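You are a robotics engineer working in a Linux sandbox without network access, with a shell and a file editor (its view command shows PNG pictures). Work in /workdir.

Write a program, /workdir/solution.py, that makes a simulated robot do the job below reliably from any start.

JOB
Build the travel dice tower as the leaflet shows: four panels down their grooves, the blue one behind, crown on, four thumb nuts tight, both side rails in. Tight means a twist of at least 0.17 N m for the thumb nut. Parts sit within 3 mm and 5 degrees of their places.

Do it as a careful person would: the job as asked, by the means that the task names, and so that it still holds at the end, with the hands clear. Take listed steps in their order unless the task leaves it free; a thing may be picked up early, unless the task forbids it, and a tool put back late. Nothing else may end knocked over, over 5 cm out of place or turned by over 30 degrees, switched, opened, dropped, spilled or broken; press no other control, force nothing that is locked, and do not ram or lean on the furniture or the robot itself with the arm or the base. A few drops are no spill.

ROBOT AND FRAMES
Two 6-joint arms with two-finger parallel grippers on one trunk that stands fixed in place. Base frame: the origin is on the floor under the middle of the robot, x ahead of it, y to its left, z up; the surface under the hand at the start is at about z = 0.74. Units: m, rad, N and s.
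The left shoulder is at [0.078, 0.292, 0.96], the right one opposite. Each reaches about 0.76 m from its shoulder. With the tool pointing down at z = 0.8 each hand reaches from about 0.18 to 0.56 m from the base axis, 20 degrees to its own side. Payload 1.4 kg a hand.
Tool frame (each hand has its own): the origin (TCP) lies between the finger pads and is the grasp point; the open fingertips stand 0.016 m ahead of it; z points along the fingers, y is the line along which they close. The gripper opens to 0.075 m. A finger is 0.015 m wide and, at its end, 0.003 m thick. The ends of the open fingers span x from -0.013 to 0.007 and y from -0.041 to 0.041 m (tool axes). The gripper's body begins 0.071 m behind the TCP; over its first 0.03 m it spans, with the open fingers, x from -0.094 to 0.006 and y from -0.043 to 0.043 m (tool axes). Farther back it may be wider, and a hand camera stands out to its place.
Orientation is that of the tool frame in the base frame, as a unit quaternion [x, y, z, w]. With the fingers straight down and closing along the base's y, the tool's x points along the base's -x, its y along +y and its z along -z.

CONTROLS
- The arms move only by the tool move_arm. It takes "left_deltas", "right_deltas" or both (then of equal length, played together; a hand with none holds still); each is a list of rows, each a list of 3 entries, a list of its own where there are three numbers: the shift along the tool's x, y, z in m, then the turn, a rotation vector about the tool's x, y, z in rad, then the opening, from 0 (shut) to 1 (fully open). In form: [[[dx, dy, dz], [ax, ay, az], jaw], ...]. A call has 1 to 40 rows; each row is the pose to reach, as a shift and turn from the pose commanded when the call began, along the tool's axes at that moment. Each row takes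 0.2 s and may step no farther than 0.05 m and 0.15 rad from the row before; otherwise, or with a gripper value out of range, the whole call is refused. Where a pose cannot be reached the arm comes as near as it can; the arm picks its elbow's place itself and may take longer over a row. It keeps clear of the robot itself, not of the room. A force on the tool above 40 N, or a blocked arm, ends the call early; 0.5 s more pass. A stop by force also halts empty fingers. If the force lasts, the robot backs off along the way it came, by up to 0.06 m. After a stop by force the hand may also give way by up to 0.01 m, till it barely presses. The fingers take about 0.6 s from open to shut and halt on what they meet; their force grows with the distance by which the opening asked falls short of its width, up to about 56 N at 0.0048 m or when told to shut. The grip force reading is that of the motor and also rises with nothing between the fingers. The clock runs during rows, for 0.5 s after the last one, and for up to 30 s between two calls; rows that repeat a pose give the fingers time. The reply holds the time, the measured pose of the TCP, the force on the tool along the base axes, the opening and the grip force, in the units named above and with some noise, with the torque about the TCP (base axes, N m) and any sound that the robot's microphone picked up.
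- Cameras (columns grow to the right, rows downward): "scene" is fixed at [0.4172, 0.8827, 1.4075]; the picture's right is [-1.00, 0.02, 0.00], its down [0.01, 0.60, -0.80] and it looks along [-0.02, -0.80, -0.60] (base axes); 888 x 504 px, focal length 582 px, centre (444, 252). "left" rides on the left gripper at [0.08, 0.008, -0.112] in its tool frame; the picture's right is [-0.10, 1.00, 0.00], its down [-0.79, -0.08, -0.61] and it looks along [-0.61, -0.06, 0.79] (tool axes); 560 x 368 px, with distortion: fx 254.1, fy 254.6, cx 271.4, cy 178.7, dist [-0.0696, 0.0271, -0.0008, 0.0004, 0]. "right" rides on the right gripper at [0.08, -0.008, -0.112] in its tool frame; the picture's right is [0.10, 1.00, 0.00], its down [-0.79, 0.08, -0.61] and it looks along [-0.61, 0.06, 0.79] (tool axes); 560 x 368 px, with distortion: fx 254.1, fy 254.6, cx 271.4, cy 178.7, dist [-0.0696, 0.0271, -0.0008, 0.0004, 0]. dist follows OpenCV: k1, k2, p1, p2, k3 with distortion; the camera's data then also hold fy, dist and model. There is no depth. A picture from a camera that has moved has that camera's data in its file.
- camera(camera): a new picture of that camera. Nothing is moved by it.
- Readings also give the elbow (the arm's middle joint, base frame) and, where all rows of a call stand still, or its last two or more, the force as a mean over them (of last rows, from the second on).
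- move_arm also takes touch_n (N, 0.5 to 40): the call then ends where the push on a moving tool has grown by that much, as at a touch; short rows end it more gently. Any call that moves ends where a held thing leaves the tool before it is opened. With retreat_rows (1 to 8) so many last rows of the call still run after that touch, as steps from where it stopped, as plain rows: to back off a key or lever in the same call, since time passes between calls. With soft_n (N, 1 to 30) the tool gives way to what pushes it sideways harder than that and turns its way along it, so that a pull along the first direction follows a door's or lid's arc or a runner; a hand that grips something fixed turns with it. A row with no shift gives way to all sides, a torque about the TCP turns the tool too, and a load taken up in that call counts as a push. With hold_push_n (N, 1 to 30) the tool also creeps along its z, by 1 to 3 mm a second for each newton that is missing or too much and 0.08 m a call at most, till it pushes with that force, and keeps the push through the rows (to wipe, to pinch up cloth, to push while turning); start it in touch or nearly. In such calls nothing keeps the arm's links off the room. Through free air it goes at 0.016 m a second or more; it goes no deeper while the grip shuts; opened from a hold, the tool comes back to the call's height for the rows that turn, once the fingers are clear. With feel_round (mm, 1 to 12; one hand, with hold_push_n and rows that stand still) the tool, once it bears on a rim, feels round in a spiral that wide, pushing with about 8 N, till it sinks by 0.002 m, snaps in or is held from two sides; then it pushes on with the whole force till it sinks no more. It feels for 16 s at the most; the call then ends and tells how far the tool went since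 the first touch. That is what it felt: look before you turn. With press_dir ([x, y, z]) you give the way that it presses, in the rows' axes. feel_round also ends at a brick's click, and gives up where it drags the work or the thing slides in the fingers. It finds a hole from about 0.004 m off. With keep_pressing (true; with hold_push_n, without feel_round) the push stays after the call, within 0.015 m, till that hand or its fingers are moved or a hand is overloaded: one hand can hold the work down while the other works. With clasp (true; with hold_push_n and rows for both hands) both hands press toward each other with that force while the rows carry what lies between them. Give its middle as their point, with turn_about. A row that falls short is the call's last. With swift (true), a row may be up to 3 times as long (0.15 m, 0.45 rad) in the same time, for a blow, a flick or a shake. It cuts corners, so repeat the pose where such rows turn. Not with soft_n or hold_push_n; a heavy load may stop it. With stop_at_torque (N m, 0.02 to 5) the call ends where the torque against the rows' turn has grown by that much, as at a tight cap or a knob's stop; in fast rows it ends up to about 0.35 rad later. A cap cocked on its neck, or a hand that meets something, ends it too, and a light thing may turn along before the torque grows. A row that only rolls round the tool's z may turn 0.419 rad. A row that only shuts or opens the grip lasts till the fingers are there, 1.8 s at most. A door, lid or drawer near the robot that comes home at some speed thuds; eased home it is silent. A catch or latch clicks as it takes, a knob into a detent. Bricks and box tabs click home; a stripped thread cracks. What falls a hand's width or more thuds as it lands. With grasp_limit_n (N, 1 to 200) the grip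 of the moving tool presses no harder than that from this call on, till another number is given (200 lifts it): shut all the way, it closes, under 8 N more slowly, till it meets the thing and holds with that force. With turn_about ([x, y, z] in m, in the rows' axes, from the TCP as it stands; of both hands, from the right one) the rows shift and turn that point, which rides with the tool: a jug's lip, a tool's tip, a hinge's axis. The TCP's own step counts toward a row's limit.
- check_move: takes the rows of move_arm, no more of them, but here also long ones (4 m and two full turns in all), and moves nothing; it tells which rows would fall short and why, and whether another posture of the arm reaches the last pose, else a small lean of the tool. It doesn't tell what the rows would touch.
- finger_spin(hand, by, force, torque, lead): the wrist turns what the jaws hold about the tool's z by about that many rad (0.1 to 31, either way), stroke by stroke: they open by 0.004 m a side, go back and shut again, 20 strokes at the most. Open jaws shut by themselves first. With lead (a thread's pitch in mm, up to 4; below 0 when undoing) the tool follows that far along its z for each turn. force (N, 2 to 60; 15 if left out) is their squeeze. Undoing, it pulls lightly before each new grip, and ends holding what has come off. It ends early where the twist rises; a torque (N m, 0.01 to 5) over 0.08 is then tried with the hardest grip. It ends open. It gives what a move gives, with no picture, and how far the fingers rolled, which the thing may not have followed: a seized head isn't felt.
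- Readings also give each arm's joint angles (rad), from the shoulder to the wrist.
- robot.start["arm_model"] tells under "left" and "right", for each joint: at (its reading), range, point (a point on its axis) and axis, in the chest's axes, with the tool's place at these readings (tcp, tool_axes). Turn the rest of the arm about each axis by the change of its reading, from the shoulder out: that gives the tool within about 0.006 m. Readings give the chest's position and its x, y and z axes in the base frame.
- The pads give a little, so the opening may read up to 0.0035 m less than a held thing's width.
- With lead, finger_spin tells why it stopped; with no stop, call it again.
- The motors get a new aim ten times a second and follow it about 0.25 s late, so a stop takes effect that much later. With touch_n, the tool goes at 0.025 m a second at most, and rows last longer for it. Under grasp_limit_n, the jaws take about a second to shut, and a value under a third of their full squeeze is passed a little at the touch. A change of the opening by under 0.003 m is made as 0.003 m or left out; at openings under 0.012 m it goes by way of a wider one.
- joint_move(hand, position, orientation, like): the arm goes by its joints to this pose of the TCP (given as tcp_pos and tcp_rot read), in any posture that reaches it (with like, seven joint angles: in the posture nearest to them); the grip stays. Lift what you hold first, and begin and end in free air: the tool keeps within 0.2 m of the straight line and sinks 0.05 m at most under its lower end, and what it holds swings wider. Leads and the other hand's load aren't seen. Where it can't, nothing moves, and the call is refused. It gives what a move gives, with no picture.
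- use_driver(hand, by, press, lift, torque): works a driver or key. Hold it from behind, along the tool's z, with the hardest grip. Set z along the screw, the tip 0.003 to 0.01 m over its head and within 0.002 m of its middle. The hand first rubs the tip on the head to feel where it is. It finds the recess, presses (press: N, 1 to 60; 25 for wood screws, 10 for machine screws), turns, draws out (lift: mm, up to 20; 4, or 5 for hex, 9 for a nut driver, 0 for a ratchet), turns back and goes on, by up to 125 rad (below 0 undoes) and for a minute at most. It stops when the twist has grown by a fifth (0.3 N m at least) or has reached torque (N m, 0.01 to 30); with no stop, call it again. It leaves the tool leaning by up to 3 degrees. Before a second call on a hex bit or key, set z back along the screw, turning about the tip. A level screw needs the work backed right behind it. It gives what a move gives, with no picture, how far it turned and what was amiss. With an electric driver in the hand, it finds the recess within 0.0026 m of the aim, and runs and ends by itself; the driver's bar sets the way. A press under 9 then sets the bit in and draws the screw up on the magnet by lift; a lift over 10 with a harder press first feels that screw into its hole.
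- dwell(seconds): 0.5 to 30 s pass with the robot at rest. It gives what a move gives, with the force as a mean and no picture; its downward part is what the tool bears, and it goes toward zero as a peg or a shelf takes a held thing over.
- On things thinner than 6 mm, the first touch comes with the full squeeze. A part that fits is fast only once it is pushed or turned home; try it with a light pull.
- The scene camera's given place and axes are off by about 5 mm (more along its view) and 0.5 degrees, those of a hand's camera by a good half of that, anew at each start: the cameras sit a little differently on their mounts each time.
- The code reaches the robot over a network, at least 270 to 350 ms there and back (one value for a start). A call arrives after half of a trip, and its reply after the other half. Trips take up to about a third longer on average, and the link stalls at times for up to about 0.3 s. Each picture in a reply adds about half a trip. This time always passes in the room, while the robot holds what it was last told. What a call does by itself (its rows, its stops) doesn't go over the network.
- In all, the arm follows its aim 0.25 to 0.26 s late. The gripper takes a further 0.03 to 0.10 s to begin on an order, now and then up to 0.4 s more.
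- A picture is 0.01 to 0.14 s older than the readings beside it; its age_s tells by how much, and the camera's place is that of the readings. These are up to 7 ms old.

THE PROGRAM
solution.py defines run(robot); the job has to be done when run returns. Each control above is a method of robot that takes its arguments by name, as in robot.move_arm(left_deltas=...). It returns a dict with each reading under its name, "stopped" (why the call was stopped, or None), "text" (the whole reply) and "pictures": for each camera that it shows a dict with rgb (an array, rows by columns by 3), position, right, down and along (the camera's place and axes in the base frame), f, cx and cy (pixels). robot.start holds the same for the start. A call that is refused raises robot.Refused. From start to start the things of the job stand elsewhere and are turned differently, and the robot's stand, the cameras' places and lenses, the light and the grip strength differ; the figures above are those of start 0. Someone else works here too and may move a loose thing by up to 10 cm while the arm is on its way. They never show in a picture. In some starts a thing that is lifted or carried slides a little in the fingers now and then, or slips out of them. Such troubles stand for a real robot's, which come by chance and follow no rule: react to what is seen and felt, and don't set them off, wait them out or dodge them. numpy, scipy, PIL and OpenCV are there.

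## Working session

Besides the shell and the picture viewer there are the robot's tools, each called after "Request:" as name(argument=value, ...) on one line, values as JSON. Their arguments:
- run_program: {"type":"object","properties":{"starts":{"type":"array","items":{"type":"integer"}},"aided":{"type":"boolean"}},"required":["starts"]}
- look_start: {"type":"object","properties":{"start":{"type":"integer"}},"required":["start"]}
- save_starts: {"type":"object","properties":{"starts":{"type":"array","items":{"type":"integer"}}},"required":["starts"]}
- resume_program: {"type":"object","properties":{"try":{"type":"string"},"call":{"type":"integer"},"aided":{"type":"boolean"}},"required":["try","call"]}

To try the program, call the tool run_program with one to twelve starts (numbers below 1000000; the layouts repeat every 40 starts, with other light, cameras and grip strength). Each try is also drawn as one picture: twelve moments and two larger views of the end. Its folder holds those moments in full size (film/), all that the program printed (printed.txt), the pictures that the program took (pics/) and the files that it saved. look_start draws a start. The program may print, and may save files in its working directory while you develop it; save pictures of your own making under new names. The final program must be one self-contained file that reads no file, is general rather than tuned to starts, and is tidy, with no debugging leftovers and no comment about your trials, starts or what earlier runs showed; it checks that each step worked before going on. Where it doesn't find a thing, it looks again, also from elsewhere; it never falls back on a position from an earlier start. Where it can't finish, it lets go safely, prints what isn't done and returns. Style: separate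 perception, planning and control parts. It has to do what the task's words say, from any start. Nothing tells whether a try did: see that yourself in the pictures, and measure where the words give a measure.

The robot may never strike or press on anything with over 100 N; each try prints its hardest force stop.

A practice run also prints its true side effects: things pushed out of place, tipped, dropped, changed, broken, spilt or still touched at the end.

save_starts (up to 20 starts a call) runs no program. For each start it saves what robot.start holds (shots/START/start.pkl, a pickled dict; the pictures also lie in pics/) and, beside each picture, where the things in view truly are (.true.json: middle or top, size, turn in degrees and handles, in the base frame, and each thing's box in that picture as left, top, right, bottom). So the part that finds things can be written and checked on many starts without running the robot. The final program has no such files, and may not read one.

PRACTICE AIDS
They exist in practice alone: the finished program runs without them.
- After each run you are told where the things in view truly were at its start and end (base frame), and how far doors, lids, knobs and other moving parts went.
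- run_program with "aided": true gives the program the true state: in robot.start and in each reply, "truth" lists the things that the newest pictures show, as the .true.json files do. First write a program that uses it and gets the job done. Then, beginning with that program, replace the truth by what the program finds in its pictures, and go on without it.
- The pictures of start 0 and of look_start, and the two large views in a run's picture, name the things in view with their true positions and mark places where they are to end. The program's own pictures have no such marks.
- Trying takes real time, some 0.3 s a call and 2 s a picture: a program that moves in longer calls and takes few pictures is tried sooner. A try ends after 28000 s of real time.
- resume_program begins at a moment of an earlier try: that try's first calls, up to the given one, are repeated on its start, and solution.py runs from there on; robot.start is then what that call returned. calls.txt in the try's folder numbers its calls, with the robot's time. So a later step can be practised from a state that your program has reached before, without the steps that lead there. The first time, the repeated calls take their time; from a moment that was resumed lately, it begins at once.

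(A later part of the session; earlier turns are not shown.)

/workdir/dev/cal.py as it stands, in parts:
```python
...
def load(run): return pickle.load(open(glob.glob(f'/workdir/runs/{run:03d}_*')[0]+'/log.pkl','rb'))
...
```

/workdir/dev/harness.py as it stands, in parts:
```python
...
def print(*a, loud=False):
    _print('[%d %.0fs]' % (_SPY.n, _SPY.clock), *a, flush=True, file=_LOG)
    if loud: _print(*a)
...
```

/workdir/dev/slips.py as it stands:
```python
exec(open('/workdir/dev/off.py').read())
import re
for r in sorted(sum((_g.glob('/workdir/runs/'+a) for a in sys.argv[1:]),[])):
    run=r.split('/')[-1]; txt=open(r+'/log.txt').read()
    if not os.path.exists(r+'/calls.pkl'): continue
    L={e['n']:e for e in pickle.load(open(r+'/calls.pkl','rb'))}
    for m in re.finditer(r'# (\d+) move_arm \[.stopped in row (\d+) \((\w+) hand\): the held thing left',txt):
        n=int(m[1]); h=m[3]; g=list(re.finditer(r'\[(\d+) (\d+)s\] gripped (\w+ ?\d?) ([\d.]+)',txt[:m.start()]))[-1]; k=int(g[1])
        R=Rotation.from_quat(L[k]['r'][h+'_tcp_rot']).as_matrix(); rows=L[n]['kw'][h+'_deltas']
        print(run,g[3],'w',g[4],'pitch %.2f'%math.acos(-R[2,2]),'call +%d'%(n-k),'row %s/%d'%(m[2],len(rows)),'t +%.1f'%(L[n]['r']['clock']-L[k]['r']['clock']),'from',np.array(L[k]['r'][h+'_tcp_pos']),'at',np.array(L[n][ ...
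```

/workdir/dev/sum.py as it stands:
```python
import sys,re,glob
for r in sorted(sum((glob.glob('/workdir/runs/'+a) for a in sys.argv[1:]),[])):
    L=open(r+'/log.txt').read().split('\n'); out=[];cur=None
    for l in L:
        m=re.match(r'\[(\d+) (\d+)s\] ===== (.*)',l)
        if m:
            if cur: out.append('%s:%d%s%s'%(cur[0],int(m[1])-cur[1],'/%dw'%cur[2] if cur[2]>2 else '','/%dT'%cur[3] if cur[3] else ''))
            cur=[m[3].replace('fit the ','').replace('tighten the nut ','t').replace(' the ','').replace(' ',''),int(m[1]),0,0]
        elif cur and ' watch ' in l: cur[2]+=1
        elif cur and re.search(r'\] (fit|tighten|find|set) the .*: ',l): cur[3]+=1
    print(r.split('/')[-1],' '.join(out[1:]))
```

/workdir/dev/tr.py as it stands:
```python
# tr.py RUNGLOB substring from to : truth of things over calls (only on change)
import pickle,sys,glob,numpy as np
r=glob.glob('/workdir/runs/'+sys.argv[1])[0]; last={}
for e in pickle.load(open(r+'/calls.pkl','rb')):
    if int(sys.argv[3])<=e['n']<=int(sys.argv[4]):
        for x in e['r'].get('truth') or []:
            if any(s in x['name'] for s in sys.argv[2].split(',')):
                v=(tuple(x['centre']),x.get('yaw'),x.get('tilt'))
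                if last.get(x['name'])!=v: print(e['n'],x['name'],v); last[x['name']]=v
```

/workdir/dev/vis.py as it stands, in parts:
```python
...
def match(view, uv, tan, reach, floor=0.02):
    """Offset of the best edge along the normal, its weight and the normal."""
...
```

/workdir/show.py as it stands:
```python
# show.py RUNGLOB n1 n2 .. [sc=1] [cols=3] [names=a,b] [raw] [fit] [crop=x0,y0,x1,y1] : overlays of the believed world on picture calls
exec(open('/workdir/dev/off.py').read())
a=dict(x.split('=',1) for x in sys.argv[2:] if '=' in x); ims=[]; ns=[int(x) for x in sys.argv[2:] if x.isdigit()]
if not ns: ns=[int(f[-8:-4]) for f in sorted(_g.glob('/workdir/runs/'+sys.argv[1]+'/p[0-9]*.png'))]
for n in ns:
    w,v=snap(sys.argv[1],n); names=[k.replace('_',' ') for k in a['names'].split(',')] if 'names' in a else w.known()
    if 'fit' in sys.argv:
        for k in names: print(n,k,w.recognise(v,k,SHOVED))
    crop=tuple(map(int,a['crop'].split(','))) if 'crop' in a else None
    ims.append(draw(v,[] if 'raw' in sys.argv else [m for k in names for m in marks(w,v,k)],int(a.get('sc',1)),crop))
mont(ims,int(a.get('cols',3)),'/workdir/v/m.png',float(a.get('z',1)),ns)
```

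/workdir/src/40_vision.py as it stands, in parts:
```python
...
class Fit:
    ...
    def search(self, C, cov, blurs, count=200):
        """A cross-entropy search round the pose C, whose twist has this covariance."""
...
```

View /workdir/v/m.png

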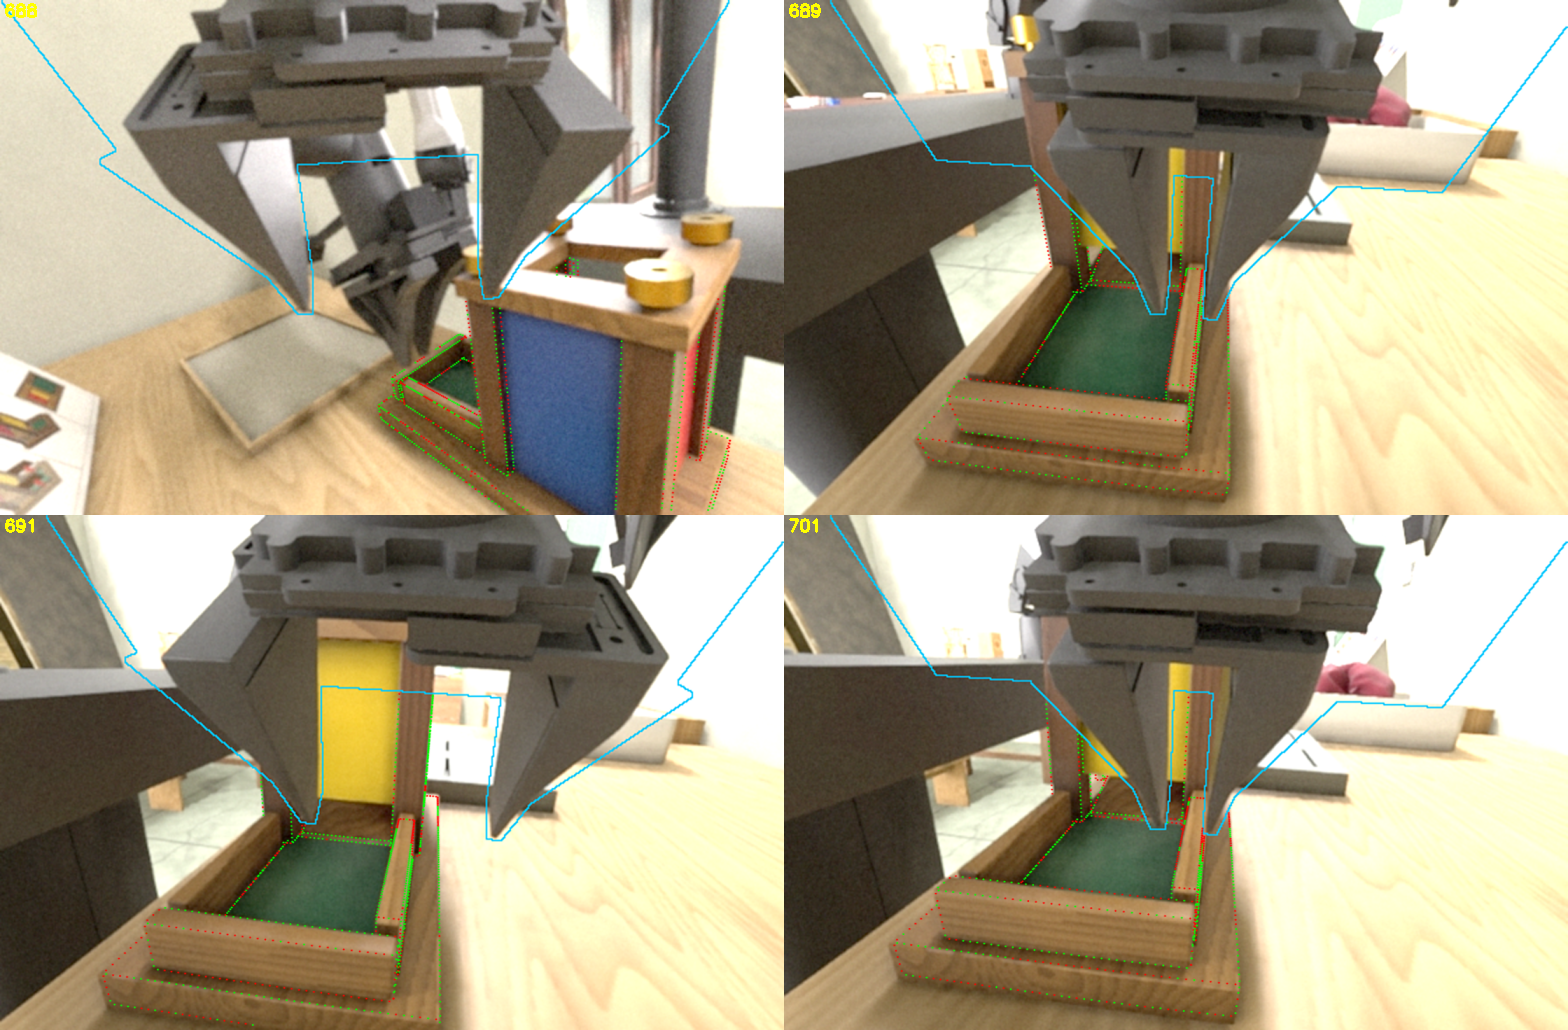

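```bash
cd /workdir && python dev/sum.py 026_start70; grep -n "tighten the nut 2" runs/026_start70/log.txt | head -3; awk '/===== tighten the nut 2/,0' runs/026_start70/log.txt | cut -c1-200 | head -90
```

```text
026_start70 findkit:27 setframe:17 yellow:27 red:27 blue:30 clear:31/3w crown:27 nut1:31 nut2:71/5w/1T nut3:35/3w nut4:36/1T t1:63
408:[422 1035s] ===== tighten the nut 2
412:[430 1051s] tighten the nut 2: the left arm stopped: stopped in row 7 (left hand): the force on the tool passed its limit at 40 N (the readings are from after the stop); the commanded pose is now the measured one
506:[481 1199s] tighten the nut 2: not found: nut 2
[422 1035s] ===== tighten the nut 2
[424 1038s]   see l crown True (0.88 n181 c1.0 s1) moved 0.1 0.0 0.3s
[424 1038s]   see l nut 2 False (0.16 n48 c0.2 s13) (0.26 n51 c1.0 s574) moved 0.0 0.0 0.3s
[430 1051s] # 430 move_arm ['stops so far: 1, the hardest at 40 N', 'stopped in row 7 (left hand): the force on the tool passed its limit at 40 N (the readings are from after the stop); the commanded 
[430 1051s] tighten the nut 2: the left arm stopped: stopped in row 7 (left hand): the force on the tool passed its limit at 40 N (the readings are from after the stop); the commanded pose is now the 
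[431 1053s] # 431 move_arm ['stops so far: 1, the hardest at 40 N']
[432 1054s] # 432 move_arm ['stops so far: 1, the hardest at 40 N']
[433 1058s] # 433 move_arm ['stops so far: 1, the hardest at 40 N']
[434 1058s]   see l crown True (0.85 n341 c1.0 s3) moved 0.2 0.0 0.3s
[434 1058s]   see l frame True (0.67 n781 c0.9 s6) moved 0.2 0.0 0.1s
[435 1063s] # 435 move_arm ['stops so far: 1, the hardest at 40 N']
[436 1063s]   see l nut 2 False (0.33 n78 c1.0 s131) (0.32 n77 c1.0 s199) moved 0.0 0.0 0.4s
[437 1066s] # 437 move_arm ['stops so far: 1, the hardest at 40 N']
[438 1066s]   see l nut 2 False (0.30 n42 c1.0 s68) (0.38 n67 c0.9 s120) moved 0.0 0.0 0.4s
[439 1066s]   see l crown True (0.87 n213 c1.0 s1) moved 0.0 0.0 0.3s
[439 1066s]   see l frame True (0.66 n175 c1.0 s1) moved 0.0 0.0 0.1s
[439 1066s]   see l nut 2 False (0.27 n41 c1.0 s57) moved 0.0 0.0 0.1s
[440 1071s] # 440 move_arm ['stops so far: 1, the hardest at 40 N']
[441 1071s]   see l crown True (0.72 n143 c1.0 s4) moved 0.1 0.0 0.3s
[441 1071s]   see l frame True (0.76 n228 c1.0 s2) moved 0.0 0.0 0.1s
[441 1071s]   see l nut 2 False (0.27 n77 c0.9 s146) moved 0.0 0.0 0.1s
[442 1075s] # 442 move_arm ['stops so far: 1, the hardest at 40 N']
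[443 1075s]   see l crown True (0.86 n312 c1.0 s1) moved 0.0 0.0 0.3s
[443 1075s]   see l nut 2 False (0.09 n64 c0.0 s6) moved 0.0 0.0 0.1s
[444 1078s] # 444 move_arm ['stops so far: 1, the hardest at 40 N']
[445 1078s]   see l crown True (0.82 n257 c1.0 s2) moved 0.1 0.0 0.3s
[445 1078s]   see l nut 2 False (0.05 n68 c0.0 s0) moved 0.0 0.0 0.1s
[446 1083s] # 446 move_arm ['stops so far: 1, the hardest at 40 N']
[447 1083s]   see r tray True (0.86 n250 c1.0 s1) moved 0.0 0.0 0.3s
[447 1083s]   scan nut 2 0.33
[448 1089s] # 448 move_arm ['stops so far: 1, the hardest at 40 N']
[449 1089s]   see l tray True (0.85 n247 c1.0 s2) moved 0.0 0.0 0.3s
[449 1089s]   see l crown True (0.71 n180 c1.0 s9) moved 0.1 0.1 0.2s
[449 1089s]   see l frame True (0.82 n451 c1.0 s2) moved 0.1 0.0 0.1s
[449 1089s]   scan nut 2 
[450 1094s] # 450 move_arm ['stops so far: 1, the hardest at 40 N']
[451 1094s]   see r tray True (0.88 n565 c1.0 s2) moved 0.1 0.0 0.3s
[451 1094s]   see r frame True (0.53 n86 c0.4 s1) moved 0.0 0.0 0.0s
[451 1094s]   scan nut 2 0.32
[452 1102s] # 452 move_arm ['stops so far: 1, the hardest at 40 N']
[453 1102s]   see l crown True (0.74 n327 c1.0 s2) moved 0.1 0.0 0.3s
[453 1102s]   see l frame False (0.39 n555 c0.5 s6) moved 0.0 0.0 0.1s
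[453 1102s]   scan nut 2 0.37
[454 1109s] # 454 move_arm ['stops so far: 1, the hardest at 40 N']
[455 1109s]   see l frame True (0.81 n167 c1.0 s2) moved 0.0 0.0 0.4s
[455 1109s]   scan nut 2 
[456 1114s] # 456 move_arm ['stops so far: 1, the hardest at 40 N']
[457 1114s]   see r tray True (0.91 n357 c1.0 s1) moved 0.0 0.0 0.3s
[457 1114s]   see r frame True (0.71 n161 c1.0 s3) moved 0.2 0.0 0.0s
[457 1114s]   scan nut 2 0.30
[458 1120s] # 458 move_arm ['stops so far: 1, the hardest at 40 N']
[459 1120s]   see l tray True (0.82 n110 c1.0 s1) moved 0.0 0.0 0.5s
[459 1120s]   see l crown True (0.76 n357 c1.0 s1) moved 0.0 0.0 0.0s
[459 1120s]   see l frame True (0.69 n673 c1.0 s6) moved 0.1 0.0 0.1s
[459 1120s]   scan nut 2 0.41 0.39
[460 1127s] # 460 move_arm ['stops so far: 1, the hardest at 40 N']
[461 1127s]   see l frame True (0.76 n188 c1.0 s1) moved 0.0 0.0 0.3s
[461 1127s]   scan nut 2 
[462 1135s] # 462 move_arm ['stops so far: 1, the hardest at 40 N']
[463 1135s]   see l tray True (0.78 n110 c1.0 s0) moved 0.0 0.0 0.3s
[463 1135s]   see l crown True (0.68 n139 c1.0 s3) moved 0.0 0.0 0.0s
[463 1135s]   see l frame True (0.75 n550 c1.0 s7) moved 0.1 0.0 0.1s
[463 1135s]   scan nut 2 
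[464 1139s] # 464 move_arm ['stops so far: 1, the hardest at 40 N']
[465 1139s]   see r tray True (0.86 n378 c1.0 s1) moved 0.0 0.0 0.3s
[465 1139s]   scan nut 2 
[466 1147s] # 466 move_arm ['stops so far: 1, the hardest at 40 N']
[467 1147s]   see l crown True (0.70 n53 c1.0 s2) moved 0.0 0.0 0.4s
[467 1147s]   see l frame True (0.79 n182 c1.0 s3) moved 0.0 0.0 0.3s
[467 1147s]   scan nut 2 
[468 1154s] # 468 move_arm ['stops so far: 1, the hardest at 40 N']
[469 1154s]   see l tray True (0.77 n378 c1.0 s2) moved 0.0 0.0 0.3s
[469 1154s]   see l crown True (0.78 n307 c1.0 s3) moved 0.0 0.0 0.0s
[469 1154s]   see l frame True (0.81 n603 c1.0 s2) moved 0.1 0.0 0.1s
[469 1154s]   scan nut 2 0.42 0.32 0.32
[470 1162s] # 470 move_arm ['stops so far: 1, the hardest at 40 N']
[471 1162s]   see r tray True (0.86 n460 c1.0 s3) moved 0.1 0.0 0.3s
[471 1162s]   see r frame True (0.60 n274 c1.0 s4) moved 0.1 0.0 0.2s
[471 1162s]   scan nut 2 0.43 0.37
[472 1168s] # 472 move_arm ['stops so far: 1, the hardest at 40 N']
[473 1168s]   see l frame True (0.80 n178 c1.0 s2) moved 0.0 0.0 0.3s
[473 1168s]   scan nut 2 
[474 1178s] # 474 move_arm ['stops so far: 1, the hardest at 40 N']
[475 1178s]   see l crown True (0.73 n88 c1.0 s1) moved 0.0 0.0 0.2s
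[475 1178s]   see l frame True (0.89 n339 c1.0 s1) moved 0.0 0.0 0.1s
[475 1178s]   scan nut 2 
[476 1187s] # 476 move_arm ['stops so far: 1, the hardest at 40 N']
[477 1187s]   see l tray True (0.94 n212 c1.0 s1) moved 0.0 0.0 0.3s
[477 1187s]   see l crown True (0.58 n120 c0.9 s3) moved 0.0 0.0 0.2s
[477 1187s]   see l frame True (0.72 n1126 c1.0 s10) moved 0.1 0.0 0.1s
```

```bash
cd /workdir && awk '/===== fit the nut 2/,/===== fit the nut 3/' runs/026_start70/log.txt | grep -v "see . \(crown\|frame\|tray\)" | cut -c1-170 | head -90; python dev/tr.py 026_start70 nut 424 425; python show.py 026_start70 424 436 438 441 sc=2 cols=2 z=0.7 names=crown,nut_2
```

```text
[217 548s] ===== fit the nut 2
[219 564s]   see r nut 2 True (0.53 n65 c0.8 s1) moved 0.3 0.0 0.1s
[223 572s] gripped nut 2 0.0226 [-0.0006  0.0002  0.0008  0.0056 -0.0029  0.0053]
[225 574s]   see r nut 2 True (0.56 n61 c0.8 s4) moved 1.1 1.6 0.2s
[228 583s]   see r nut 2 True (0.62 n61 c0.8 s0) moved 0.1 0.1 0.0s
[229 583s]   see l nut 2 False (0.32 n31 c0.5 s0) moved 0.0 0.0 0.0s
[229 583s] watch [-3.3298  0.1145  6.4323  0.0082 -0.0049  0.0059] doubt 1.41
[231 588s]   see r nut 2 True (0.76 n61 c1.0 s1) moved 0.1 0.3 0.0s
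[232 588s]   see l nut 2 True (0.61 n29 c1.0 s0) moved 0.0 0.0 0.1s
[232 588s] watch [-3.2746  0.2046  6.3784  0.0078 -0.0048  0.0109] doubt 0.49
[234 594s] steer [  0.   0. -11.] -> [ 0.1941  0.5774 -7.6341  0.0008  0.0016 -0.006 ] [0.3, 1.1, 1.1]
[239 610s]   see l nut 2 True (0.69 n69 c1.0 s2) moved 0.9 0.0 0.1s
[246 624s] gripped nut 2 0.0212 [ 0.0007  0.0003  0.0018 -0.0037  0.0004 -0.0004]
[248 626s]   see l nut 2 True (0.79 n51 c1.0 s2) moved 1.2 0.8 0.2s
[251 636s]   see l nut 2 True (0.77 n51 c1.0 s2) moved 0.5 0.6 0.0s
[252 636s]   see r nut 2 True (0.50 n23 c0.9 s0) moved 0.1 0.0 0.1s
[252 636s] watch [-1.1402 -2.6513 12.9587 -0.0084  0.0064 -0.0064] doubt 0.60
[255 643s]   see l nut 2 True (0.69 n51 c1.0 s1) moved 0.1 0.2 0.0s
[256 643s]   see r nut 2 True (0.50 n23 c1.0 s0) moved 0.0 0.0 0.0s
[256 643s] watch [ 1.3077 -0.2448  4.1461 -0.0053 -0.0019 -0.0061] doubt 0.48
[259 653s] steer [ 1.4403 -0.4191 -4.    ] -> [ 0.8436 -0.7544  1.0888 -0.0037 -0.0012  0.0123] [-1.5, -0.2, 3.3]
[260 656s] steer [ 0.   0.  -5.   0.   1.2] -> [ 0.2306 -1.3783  1.246  -0.0165  1.1932  0.0048] [-3.6, -0.1, 2.2]
[261 657s] steer [0.  0.  6.  0.  1.2] -> [-1.2771  0.0966  5.2884  0.0017  1.196   0.0038] [-3.0, 0.2, -1.1]
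[262 657s]   see l nut 2 True (0.71 n51 c1.0 s0) moved 0.0 0.1 0.0s
[263 657s]   see r nut 2 True (0.52 n20 c1.0 s1) moved 0.1 0.0 0.0s
[263 657s] watch [-1.7646 -0.0373  5.0526  0.0042  1.1973  0.0052] doubt 0.42
[266 670s] steer [ 1.4403 -0.4191 -4.    ] -> [ 0.8772 -0.051   1.1191 -0.0049  0.0029  0.006 ] [-0.1, 0.2, 5.3]
[267 673s] steer [ 0.   0.  -5.   0.   1.2] -> [ 0.6195 -2.2458  1.3278 -0.0198  1.1948 -0.0056] [1.6, -1.0, 5.3]
[268 674s] steer [0.  0.  6.  0.  1.2] -> [-0.3706  0.5987  3.6786 -0.0002  1.1972 -0.0059] [-0.6, 0.1, -0.4]
[269 676s] steer [ 0.   0.  -3.   0.   1.2] -> [ 0.0221 -0.4042  1.2644 -0.0075  1.1958 -0.0046] [0.6, 0.3, 4.7]
[272 679s]   see l nut 2 False (0.13 n69 c0.3 s8) moved 0.0 0.0 0.1s
[273 679s]   see r nut 2 False (0.16 n32 c0.3 s1) moved 0.0 0.0 0.1s
[275 685s]   see l nut 2 False (0.11 n50 c0.3 s18) moved 0.0 0.0 0.1s
[277 691s]   see l nut 2 False (0.22 n64 c1.0 s40) moved 0.0 0.0 0.1s
[279 698s]   see l nut 2 False (0.18 n45 c0.3 s22) moved 0.0 0.0 0.1s
[279 698s] fit the nut 2: the nut 2 is not seen in its place
[284 709s]   see l nut 2 False (0.36 n73 c1.0 s87) (0.45 n69 c1.0 s95) moved 0.0 0.0 0.4s
[286 715s]   see l nut 2 True (0.18 n68 c0.4 s11) (0.50 n73 c1.0 s110) moved 17.0 3.7 0.4s
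[287 715s]   see l nut 2 True (0.47 n74 c1.0 s0) moved 0.4 0.1 0.0s
[288 715s]   see r nut 2 False (0.34 n31 c0.6 s14) moved 0.0 0.0 0.1s
[288 715s] seated [ 0.0002 -0.0004  0.0002  0.0006 -0.0003  2.0944] 0.0018560035232824288
[288 715s] ===== fit the nut 3
424 thumb nut ((0.322, 0.204, 0.916), -50.0, 90)
424 thumb nut ((0.282, 0.094, 0.918), -121.0, 0)
424 thumb nut ((0.253, 0.179, 0.912), 1.0, 0)
424 thumb nut ((0.367, 0.123, 0.918), -131.0, 0)
425 thumb nut ((0.322, 0.204, 0.916), -50.0, 90)
425 thumb nut ((0.282, 0.094, 0.918), -121.0, 0)
425 thumb nut ((0.253, 0.179, 0.912), 1.0, 0)
425 thumb nut ((0.367, 0.123, 0.918), -131.0, 0)
```

View /workdir/v/m.png

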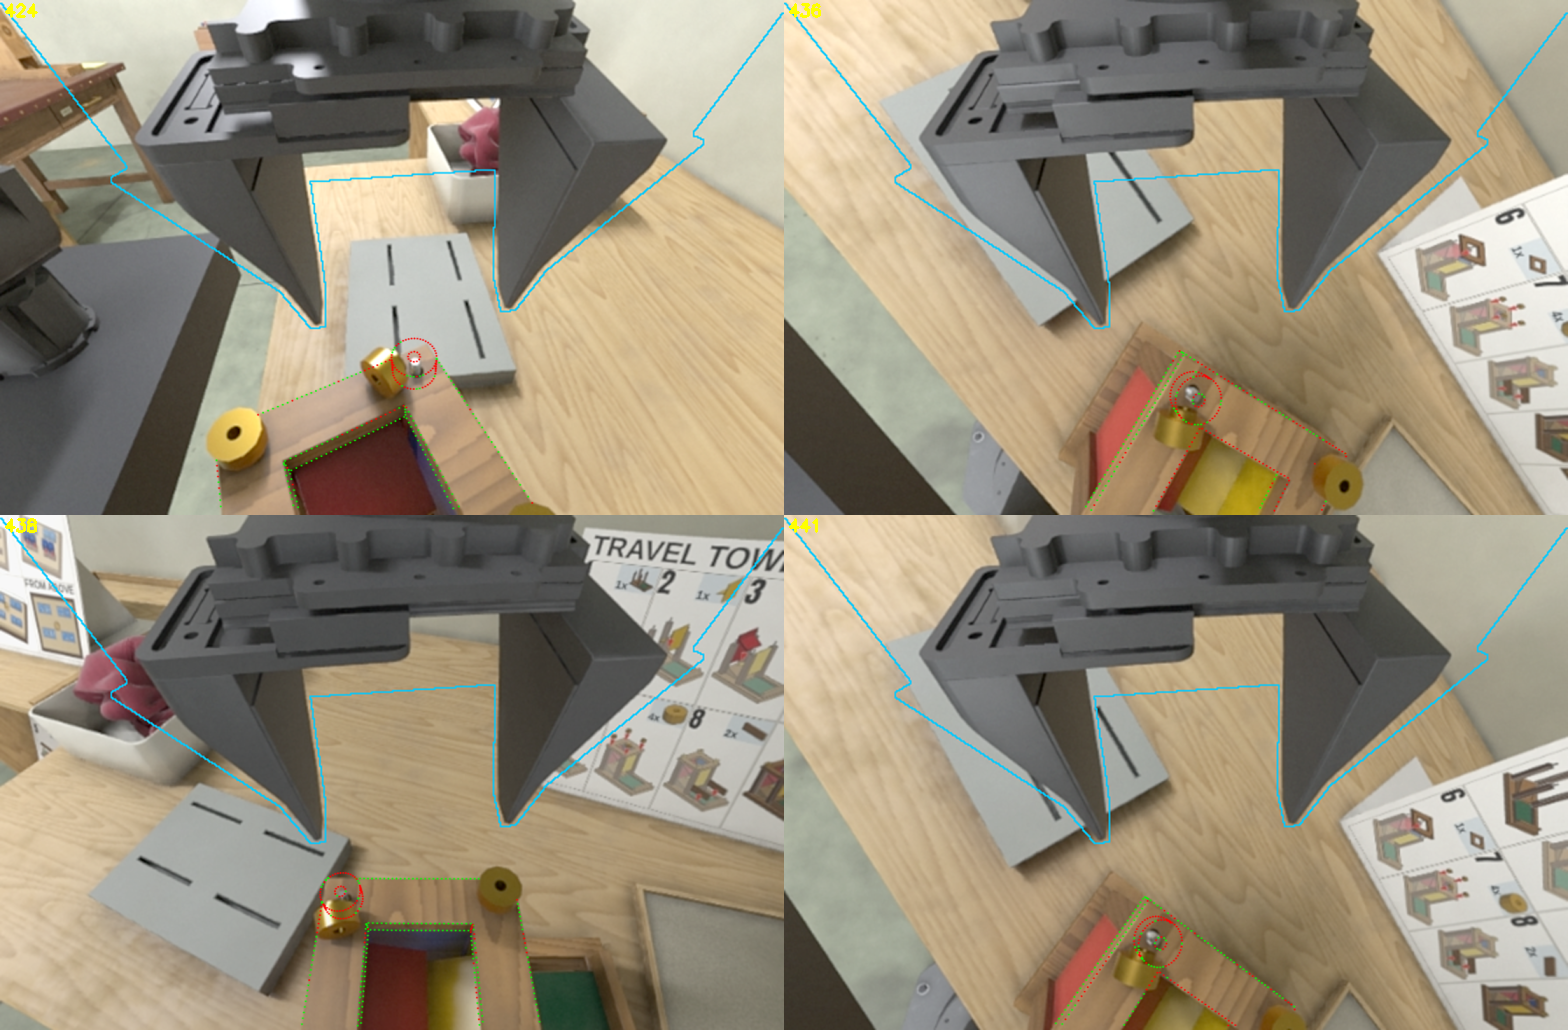

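```bash
cd /workdir && cat > dev/nutset.py <<'E'
import pickle,sys,re,glob,numpy as np
for r in sorted(sum((glob.glob('/workdir/runs/'+a) for a in sys.argv[1:]),[])):
    L={e['n']:e for e in pickle.load(open(r+'/calls.pkl','rb'))}; cur=None; out=[]
    for l in open(r+'/log.txt'):
        m=re.search(r'===== (\w+) the (.*)',l)
        if m:
            cur=m[2] if m[1]=='fit' and 'nut' in m[2] else None
            if cur: out.append('| ')
        if not cur: continue
        m=re.match(r'\[(\d+) \d+s\] steer \[(.*?)\] -> \[(.*?)\] \[(.*?)\]',l)
        if m:
            c,a=np.array(m[2].split(),float),np.array(m[3].split(),float); f=float(m[4].split(',')[2])
            if c[2]==-4: out.append('%.1f'%a[2])
            if c[2]==-5: out.append('/%.1f'%a[2])
            if c[2]==6: out.append('/%.1f(%.0f) '%(a[2],f))
        if re.search(r's\] fit the nut',l): out.append('T ')
    print(r[-11:],''.join(out))
E
python dev/nutset.py '025*' '026*'; python dev/tr.py 026_start70 nut,crown 250 275 | grep -v "0.753\|0.754" | awk '!s[$2 $3 $4 $5 $6 $7 $8]++' | head -30
```

```text
25_start115 | 0.1/-2.8/-2.5(-5) | -2.2/-3.1/-1.9(-5) | -2.0/-2.1/-1.5(-5) | T -2.3/-2.5/-1.1(-6) 
025_start51 | -2.8/-2.9/-2.5(-4) | -3.2/-2.7/-2.5(-5) | -2.2/-2.7/-1.1(-6) | T -2.3/-2.5/-1.6(-4) 
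025_start66 | -2.3/-2.2/-1.8(-4) | -1.9/-1.9/-1.0(-6) | -1.5/-1.6/-1.3(-6) | -1.7/-1.4/-1.3(-5) 
025_start79 | -2.0/-1.6/-1.1(-3) | -2.5/-2.1/-1.9(-5) | T -1.7/-1.9/-1.3(-6) | -2.4/-2.3/-1.7(-3) 
026_start45 | -3.2/-2.8/-2.5(-4) | 0.7/0.5/5.8(0) -2.2/-2.5/-2.1(-5) | -2.5/-3.1/-2.5(-6) | -2.5/-2.8/-2.1(-6) 
026_start47 | T 0.7/1.6/6.9(-1) -1.4/-1.6/-1.3(-5) | 1.1/1.8/8.9(-1) 1.0/1.5/4.4(-1) T | -2.4/-2.2/-1.6(-5) | T T T T T 2.2/2.4/7.0(-3) 2.4/2.5/6.4(-0) 2.3/2.8/5.7(-0) 2.4/2.7/6.6(-3) 2.0/2.2/5.9(-0) 2.4/2.3/5.2(-1) 2.8/2.5/8.1(-0) 2.7/2.4/4.7(-0) 
026_start49 | -1.0/-1.3/-0.5(-3) | T T 0.6/-2.9/-1.4(-7) | -1.8/-1.9/-1.3(-4) | -1.2/-1.3/-0.3(-3) 
026_start55 | -2.5/-2.7/-2.0(-5) | -2.4/-2.9/-2.1(-6) | -1.4/-1.2/-1.1(-5) | -1.9/-2.2/-1.0(-5) 
026_start59 | -1.4/-1.5/-0.6(-5) | -1.9/-2.2/-0.7(-5) | -1.5/-1.2/-0.8(-2) | -1.5/-2.0/-1.3(-5) 
026_start68 | 1.9/1.5/9.5(-0) -1.3/-1.5/-0.9(-6) | -1.8/-1.8/-0.9(-5) | 1.3/1.1/6.3(-0) -1.7/-2.2/-1.6(-6) | -2.2/-3.1/-2.2(-5) 
026_start70 | -2.0/-1.2/-0.6(-3) | 1.1/1.2/5.3(-1) 1.1/1.3/3.7(-0) T | -2.2/-1.4/-1.2(-5) | -1.6T 
026_start71 | -2.3/-2.1/-1.7(-5) | -2.3/-2.5/-1.0(-4) | 0.4/-3.1/-2.1(-4) | -1.2/-1.5/-0.4(-5) 
250 square crown ((0.311, 0.151, 0.899), -160.0, 0)
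250 thumb nut ((0.338, 0.206, 0.934), -33.0, 1)
250 thumb nut ((0.252, 0.178, 0.918), -31.0, 0)
251 thumb nut ((0.338, 0.206, 0.933), -33.0, 1)
253 thumb nut ((0.338, 0.209, 0.925), -33.0, 1)
257 thumb nut ((0.339, 0.207, 0.925), -33.0, 1)
258 thumb nut ((0.338, 0.207, 0.923), -33.0, 1)
259 thumb nut ((0.338, 0.207, 0.922), -33.0, 2)
260 thumb nut ((0.337, 0.207, 0.922), -101.0, 1)
261 thumb nut ((0.335, 0.207, 0.926), -101.0, 2)
264 thumb nut ((0.338, 0.209, 0.926), -33.0, 1)
265 thumb nut ((0.337, 0.209, 0.923), -32.0, 1)
266 thumb nut ((0.338, 0.208, 0.922), -33.0, 1)
267 thumb nut ((0.338, 0.207, 0.921), -101.0, 0)
268 thumb nut ((0.335, 0.208, 0.924), -101.0, 1)
269 thumb nut ((0.336, 0.208, 0.921), -101.0, 1)
270 thumb nut ((0.322, 0.205, 0.916), -49.0, 90)
```

```bash
cd /workdir && awk '/===== fit the nut 4/,0' runs/026_start47/log.txt | grep -v "see . \(crown\|frame\|tray\)" | cut -c1-170 | head -75; python dev/slips.py '023*' '024*' '025*' '026*' 2>&1 | tail -20
```

```text
[305 762s] ===== fit the nut 4
[307 775s]   see r nut 4 True (0.59 n66 c0.7 s1) moved 0.3 0.0 0.1s
[311 782s] gripped nut 4 0.0213 [-0.      0.0005  0.0014 -0.0035 -0.0026  0.0073]
[313 785s]   see r nut 4 True (0.71 n54 c0.8 s7) moved 0.8 2.2 0.2s
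[314 788s] # 314 move_arm ['stopped in row 6 (right hand): the held thing left the tool; the commanded pose is now the measured one']
[314 788s] fit the nut 4: the right arm stopped: stopped in row 6 (right hand): the held thing left the tool; the commanded pose is now the measured one
[323 809s]   see l nut 4 False (0.16 n48 c0.0 s16) moved 0.0 0.0 0.1s
[325 815s]   see l nut 4 False (0.14 n70 c0.0 s1) moved 0.0 0.0 0.1s
[327 819s]   see r nut 4 False (0.04 n72 c0.0 s0) moved 0.0 0.0 0.1s
[329 823s]   see r nut 4 False (0.07 n72 c0.0 s2) moved 0.0 0.0 0.1s
[331 828s]   scan nut 4 0.45 0.42 0.37
[333 834s]   scan nut 4 0.37
[335 840s]   scan nut 4 0.49 0.47
[336 852s] fit the nut 4: the left arm has no free way
[342 863s]   see r nut 4 False (0.29 n65 c0.6 s0) (0.35 n66 c0.8 s8) moved 0.0 0.0 0.4s
[344 868s]   see r nut 4 False (0.29 n72 c0.8 s3) (0.36 n72 c0.9 s2) moved 0.0 0.0 0.4s
[346 872s]   see l nut 4 False (0.19 n51 c0.0 s7) moved 0.0 0.0 0.1s
[348 878s]   see l nut 4 False (0.13 n67 c0.1 s7) moved 0.0 0.0 0.1s
[350 883s]   see r nut 4 False (0.07 n66 c0.0 s1) moved 0.0 0.0 0.1s
[352 887s]   see r nut 4 False (0.08 n71 c0.0 s0) moved 0.0 0.0 0.1s
[354 892s]   scan nut 4 0.45
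[356 897s]   scan nut 4 0.49 0.38
[358 909s]   see l nut 4 False (0.20 n62 c0.7 s5) (0.24 n61 c0.7 s26) moved 0.0 0.0 0.2s
[358 909s] fit the nut 4: the nut 4 is not where it was
[366 928s]   see r nut 4 False (0.34 n69 c0.6 s6) (0.36 n69 c0.6 s7) moved 0.0 0.0 0.4s
[368 934s]   see r nut 4 True (0.42 n68 c0.9 s0) moved 0.2 0.0 0.2s
[369 944s] fit the nut 4: the right arm has no free way
[376 961s]   see r nut 4 False (0.39 n74 c1.0 s4) (0.42 n73 c1.0 s4) moved 0.0 0.0 0.4s
[378 966s]   see r nut 4 False (0.34 n66 c0.7 s0) (0.35 n66 c0.7 s0) moved 0.0 0.0 0.4s
[380 969s]   see l nut 4 False (0.18 n67 c0.0 s2) moved 0.0 0.0 0.1s
[382 976s]   see l nut 4 False (0.12 n69 c0.0 s7) moved 0.0 0.0 0.1s
[384 980s]   see r nut 4 False (0.07 n69 c0.0 s0) moved 0.0 0.0 0.1s
[386 983s]   see r nut 4 False (0.06 n70 c0.0 s0) moved 0.0 0.0 0.2s
[388 987s]   scan nut 4 0.39
[390 992s]   scan nut 4 0.49 0.49 0.49
[392 1000s]   scan nut 4 0.43 0.42
[394 1012s]   see r nut 4 True (0.42 n66 c0.7 s16) moved 1.7 0.0 0.1s
[399 1022s] gripped nut 4 0.0143 [ 0.0003  0.0003  0.001  -0.001  -0.002  -0.0042]
[401 1025s] fit the nut 4: the fingers missed the nut 4
[410 1045s]   see r nut 4 False (0.37 n64 c0.9 s29) (0.39 n64 c0.9 s30) moved 0.0 0.0 0.3s
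[412 1052s]   see r nut 4 True (0.50 n66 c1.0 s19) moved 0.5 0.0 0.2s
[414 1066s]   see r nut 4 True (0.44 n65 c1.0 s62) moved 3.8 0.0 0.1s
[418 1074s] gripped nut 4 0.0213 [ 0.0009 -0.0012  0.001   0.0059  0.0006 -0.0006]
[420 1076s]   see r nut 4 True (0.58 n51 c1.0 s3) moved 0.8 1.1 0.2s
[424 1091s]   see r nut 4 True (0.47 n51 c1.0 s1) moved 0.2 0.2 0.0s
[425 1091s]   see l nut 4 False (0.28 n30 c0.6 s0) moved 0.0 0.0 0.0s
[425 1091s] watch [-1.6739 -0.4133  9.3171  0.0025  0.0043  0.0001] doubt 1.40
[427 1095s]   see r nut 4 True (0.46 n51 c1.0 s1) moved 0.2 0.1 0.0s
[428 1095s]   see l nut 4 False (0.31 n23 c0.8 s1) moved 0.0 0.0 0.0s
[428 1095s] watch [-1.8302 -0.2861  9.4369  0.0006  0.0044  0.0014] doubt 1.33
[430 1100s]   see r nut 4 True (0.47 n51 c1.0 s1) moved 0.2 0.1 0.0s
[431 1100s] watch [-1.9573 -0.2042  9.6521 -0.0012  0.0043  0.0032] doubt 1.28
[435 1108s]   see r nut 4 True (0.52 n51 c1.0 s1) moved 0.1 0.1 0.0s
[436 1108s] watch [-0.0428 -0.4594  5.6048 -0.0014 -0.0002  0.0031] doubt 1.23
[438 1116s] steer [ 1.4403 -0.4191 -4.    ] -> [ 1.0841 -0.3654  2.1924 -0.0017 -0.0013  0.0099] [-1.5, -2.6, -1.1]
[439 1119s] steer [ 0.   0.  -5.   0.   1.2] -> [ 0.8305 -3.662   2.3532 -0.0241  1.1966 -0.0075] [-0.9, -1.7, -0.8]
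[440 1120s] steer [0.  0.  6.  0.  1.2] -> [-0.5947  0.0092  7.0052 -0.0053  1.204   0.0021] [-4.4, -5.8, -3.3]
[441 1120s]   see r nut 4 True (0.43 n51 c1.0 s0) moved 0.1 0.1 0.0s
[442 1120s]   see l nut 4 False (0.30 n16 c0.8 s1) moved 0.0 0.0 0.0s
[442 1120s] watch [-1.1834 -0.2223  8.4991 -0.0087  1.2024  0.0023] doubt 1.19
[445 1133s] steer [ 1.4403 -0.4191 -4.    ] -> [ 0.7249  0.0581  2.4399 -0.0061 -0.0028  0.0048] [-2.0, -2.4, 0.2]
[446 1136s] steer [ 0.   0.  -5.   0.   1.2] -> [-0.1209 -4.3212  2.497  -0.0305  1.1948 -0.001 ] [-3.2, -3.4, 0.6]
[447 1137s] steer [0.  0.  6.  0.  1.2] -> [-1.8496  0.0644  6.4387 -0.0081  1.1938  0.0033] [-1.4, -1.6, -0.3]
[448 1137s]   see r nut 4 True (0.50 n51 c1.0 s0) moved 0.1 0.1 0.0s
[449 1137s]   see l nut 4 False (0.29 n16 c0.8 s1) moved 0.0 0.0 0.0s
[449 1137s] watch [-2.2275 -0.2669  6.9173 -0.0102  1.1933  0.005 ] doubt 1.15
[452 1149s] steer [ 3.2403 -0.4191 -4.    ] -> [ 2.2669  0.3543  2.2944 -0.0069 -0.0021  0.0099] [-1.9, -3.3, 1.0]
[453 1152s] steer [ 1.8  0.  -5.   0.   1.2] -> [ 2.3582 -4.1344  2.834  -0.0336  1.1984 -0.0027] [2.9, 2.5, 3.2]
[454 1154s] steer [1.8 0.  6.  0.  1.2] -> [-0.0961  0.1035  5.6949 -0.012   1.1976  0.0045] [-1.0, -1.4, -0.5]
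[457 1164s] steer [-0.016   0.6389 -4.    ] -> [-0.3297  1.1037  2.4193 -0.0067 -0.0007  0.0077] [-1.6, -1.4, 0.9]
[458 1166s] steer [-1.4562  1.058  -5.      0.      1.2   ] -> [-0.2839 -2.1172  2.6759 -0.031   1.1941 -0.006 ] [2.1, 2.8, 3.9]
[459 1168s] steer [-1.4562  1.058   6.      0.      1.2   ] -> [-3.0887  2.2724  6.6483 -0.0075  1.1934 -0.0001] [-3.7, -5.4, -2.6]
[463 1180s] steer [ 1.9965 -2.131  -4.    ] -> [ 2.2524 -0.7106  2.0435 -0.0114 -0.0017  0.0037] [-5.7, -5.5, 0.4]
[464 1184s] steer [ 0.5562 -1.7119 -5.      0.      1.2   ] -> [-0.3237 -5.7211  2.1521 -0.0376  1.2017 -0.0057] [-3.4, -6.1, -0.9]
[465 1185s] steer [ 0.5562 -1.7119  6.      0.      1.2   ] -> [-2.8559 -1.482   5.9194 -0.0125  1.2009 -0.0008] [-1.8, -2.1, -0.3]
024_start82 nut 4 w 0.0212 pitch 0.44 call +1 row 6/6 t +2.6 from [ 0.576 -0.427  0.771] at [ 0.572 -0.426  0.795] w now 0.0 []
025_start79 nut 3 w 0.0229 pitch 0.42 call +4 row 4/26 t +8.1 from [ 0.433 -0.221  0.766] at [ 0.507 -0.168  0.867] w now 0.0 []
026_start47 nut 2 w 0.022 pitch 0.71 call +23 row 10/18 t +48.0 from [ 0.363 -0.326  0.77 ] at [0.343 0.164 0.951] w now 0.0 []
026_start47 nut 4 w 0.0213 pitch 0.42 call +3 row 6/17 t +5.2 from [ 0.4   -0.261  0.767] at [ 0.444 -0.111  0.878] w now 0.0 []
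026_start49 nut 1 w 0.0213 pitch 0.78 call +30 row 2/2 t +69.6 from [ 0.553 -0.228  0.763] at [ 0.487 -0.273  0.769] w now 0.0 []
026_start70 nut 4 w 0.0212 pitch 0.72 call +18 row 8/10 t +40.5 from [ 0.427 -0.279  0.768] at [0.377 0.13  0.944] w now 0.0 []
```

```bash
cd /workdir && python dev/tr.py 026_start47 nut 313 470 | awk '$5+0<0.1 || 1' | grep -v "0.918)" | awk '!s[$4 $5 $6 $8]++' | head -24;  python show.py 026_start47 331 335 368 394 412 420 sc=2 cols=3 z=0.5 raw
```

```text
313 thumb nut ((0.398, -0.264, 0.784), 114.0, 3)
314 thumb nut ((0.412, -0.111, 0.757), -87.0, 90)
399 thumb nut ((0.408, -0.116, 0.757), -120.0, 90)
419 thumb nut ((0.405, -0.117, 0.787), -118.0, 90)
420 thumb nut ((0.406, -0.117, 0.788), -118.0, 90)
422 thumb nut ((0.367, 0.07, 0.932), -9.0, 89)
432 thumb nut ((0.367, 0.072, 0.932), -10.0, 89)
433 thumb nut ((0.366, 0.071, 0.926), -9.0, 88)
434 thumb nut ((0.367, 0.072, 0.928), -10.0, 88)
437 thumb nut ((0.366, 0.072, 0.926), -9.0, 88)
438 thumb nut ((0.367, 0.072, 0.925), -10.0, 89)
439 thumb nut ((0.371, 0.071, 0.925), -80.0, 89)
440 thumb nut ((0.368, 0.069, 0.93), -79.0, 89)
443 thumb nut ((0.364, 0.073, 0.926), -8.0, 88)
445 thumb nut ((0.366, 0.073, 0.925), -10.0, 89)
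446 thumb nut ((0.372, 0.071, 0.925), -81.0, 90)
447 thumb nut ((0.368, 0.068, 0.929), -78.0, 89)
450 thumb nut ((0.363, 0.075, 0.926), -8.0, 88)
451 thumb nut ((0.366, 0.074, 0.925), -8.0, 88)
452 thumb nut ((0.366, 0.074, 0.925), -10.0, 89)
453 thumb nut ((0.372, 0.072, 0.925), -81.0, 90)
454 thumb nut ((0.368, 0.07, 0.928), -79.0, 89)
455 thumb nut ((0.363, 0.07, 0.926), -7.0, 87)
456 thumb nut ((0.365, 0.071, 0.925), -8.0, 88)
```

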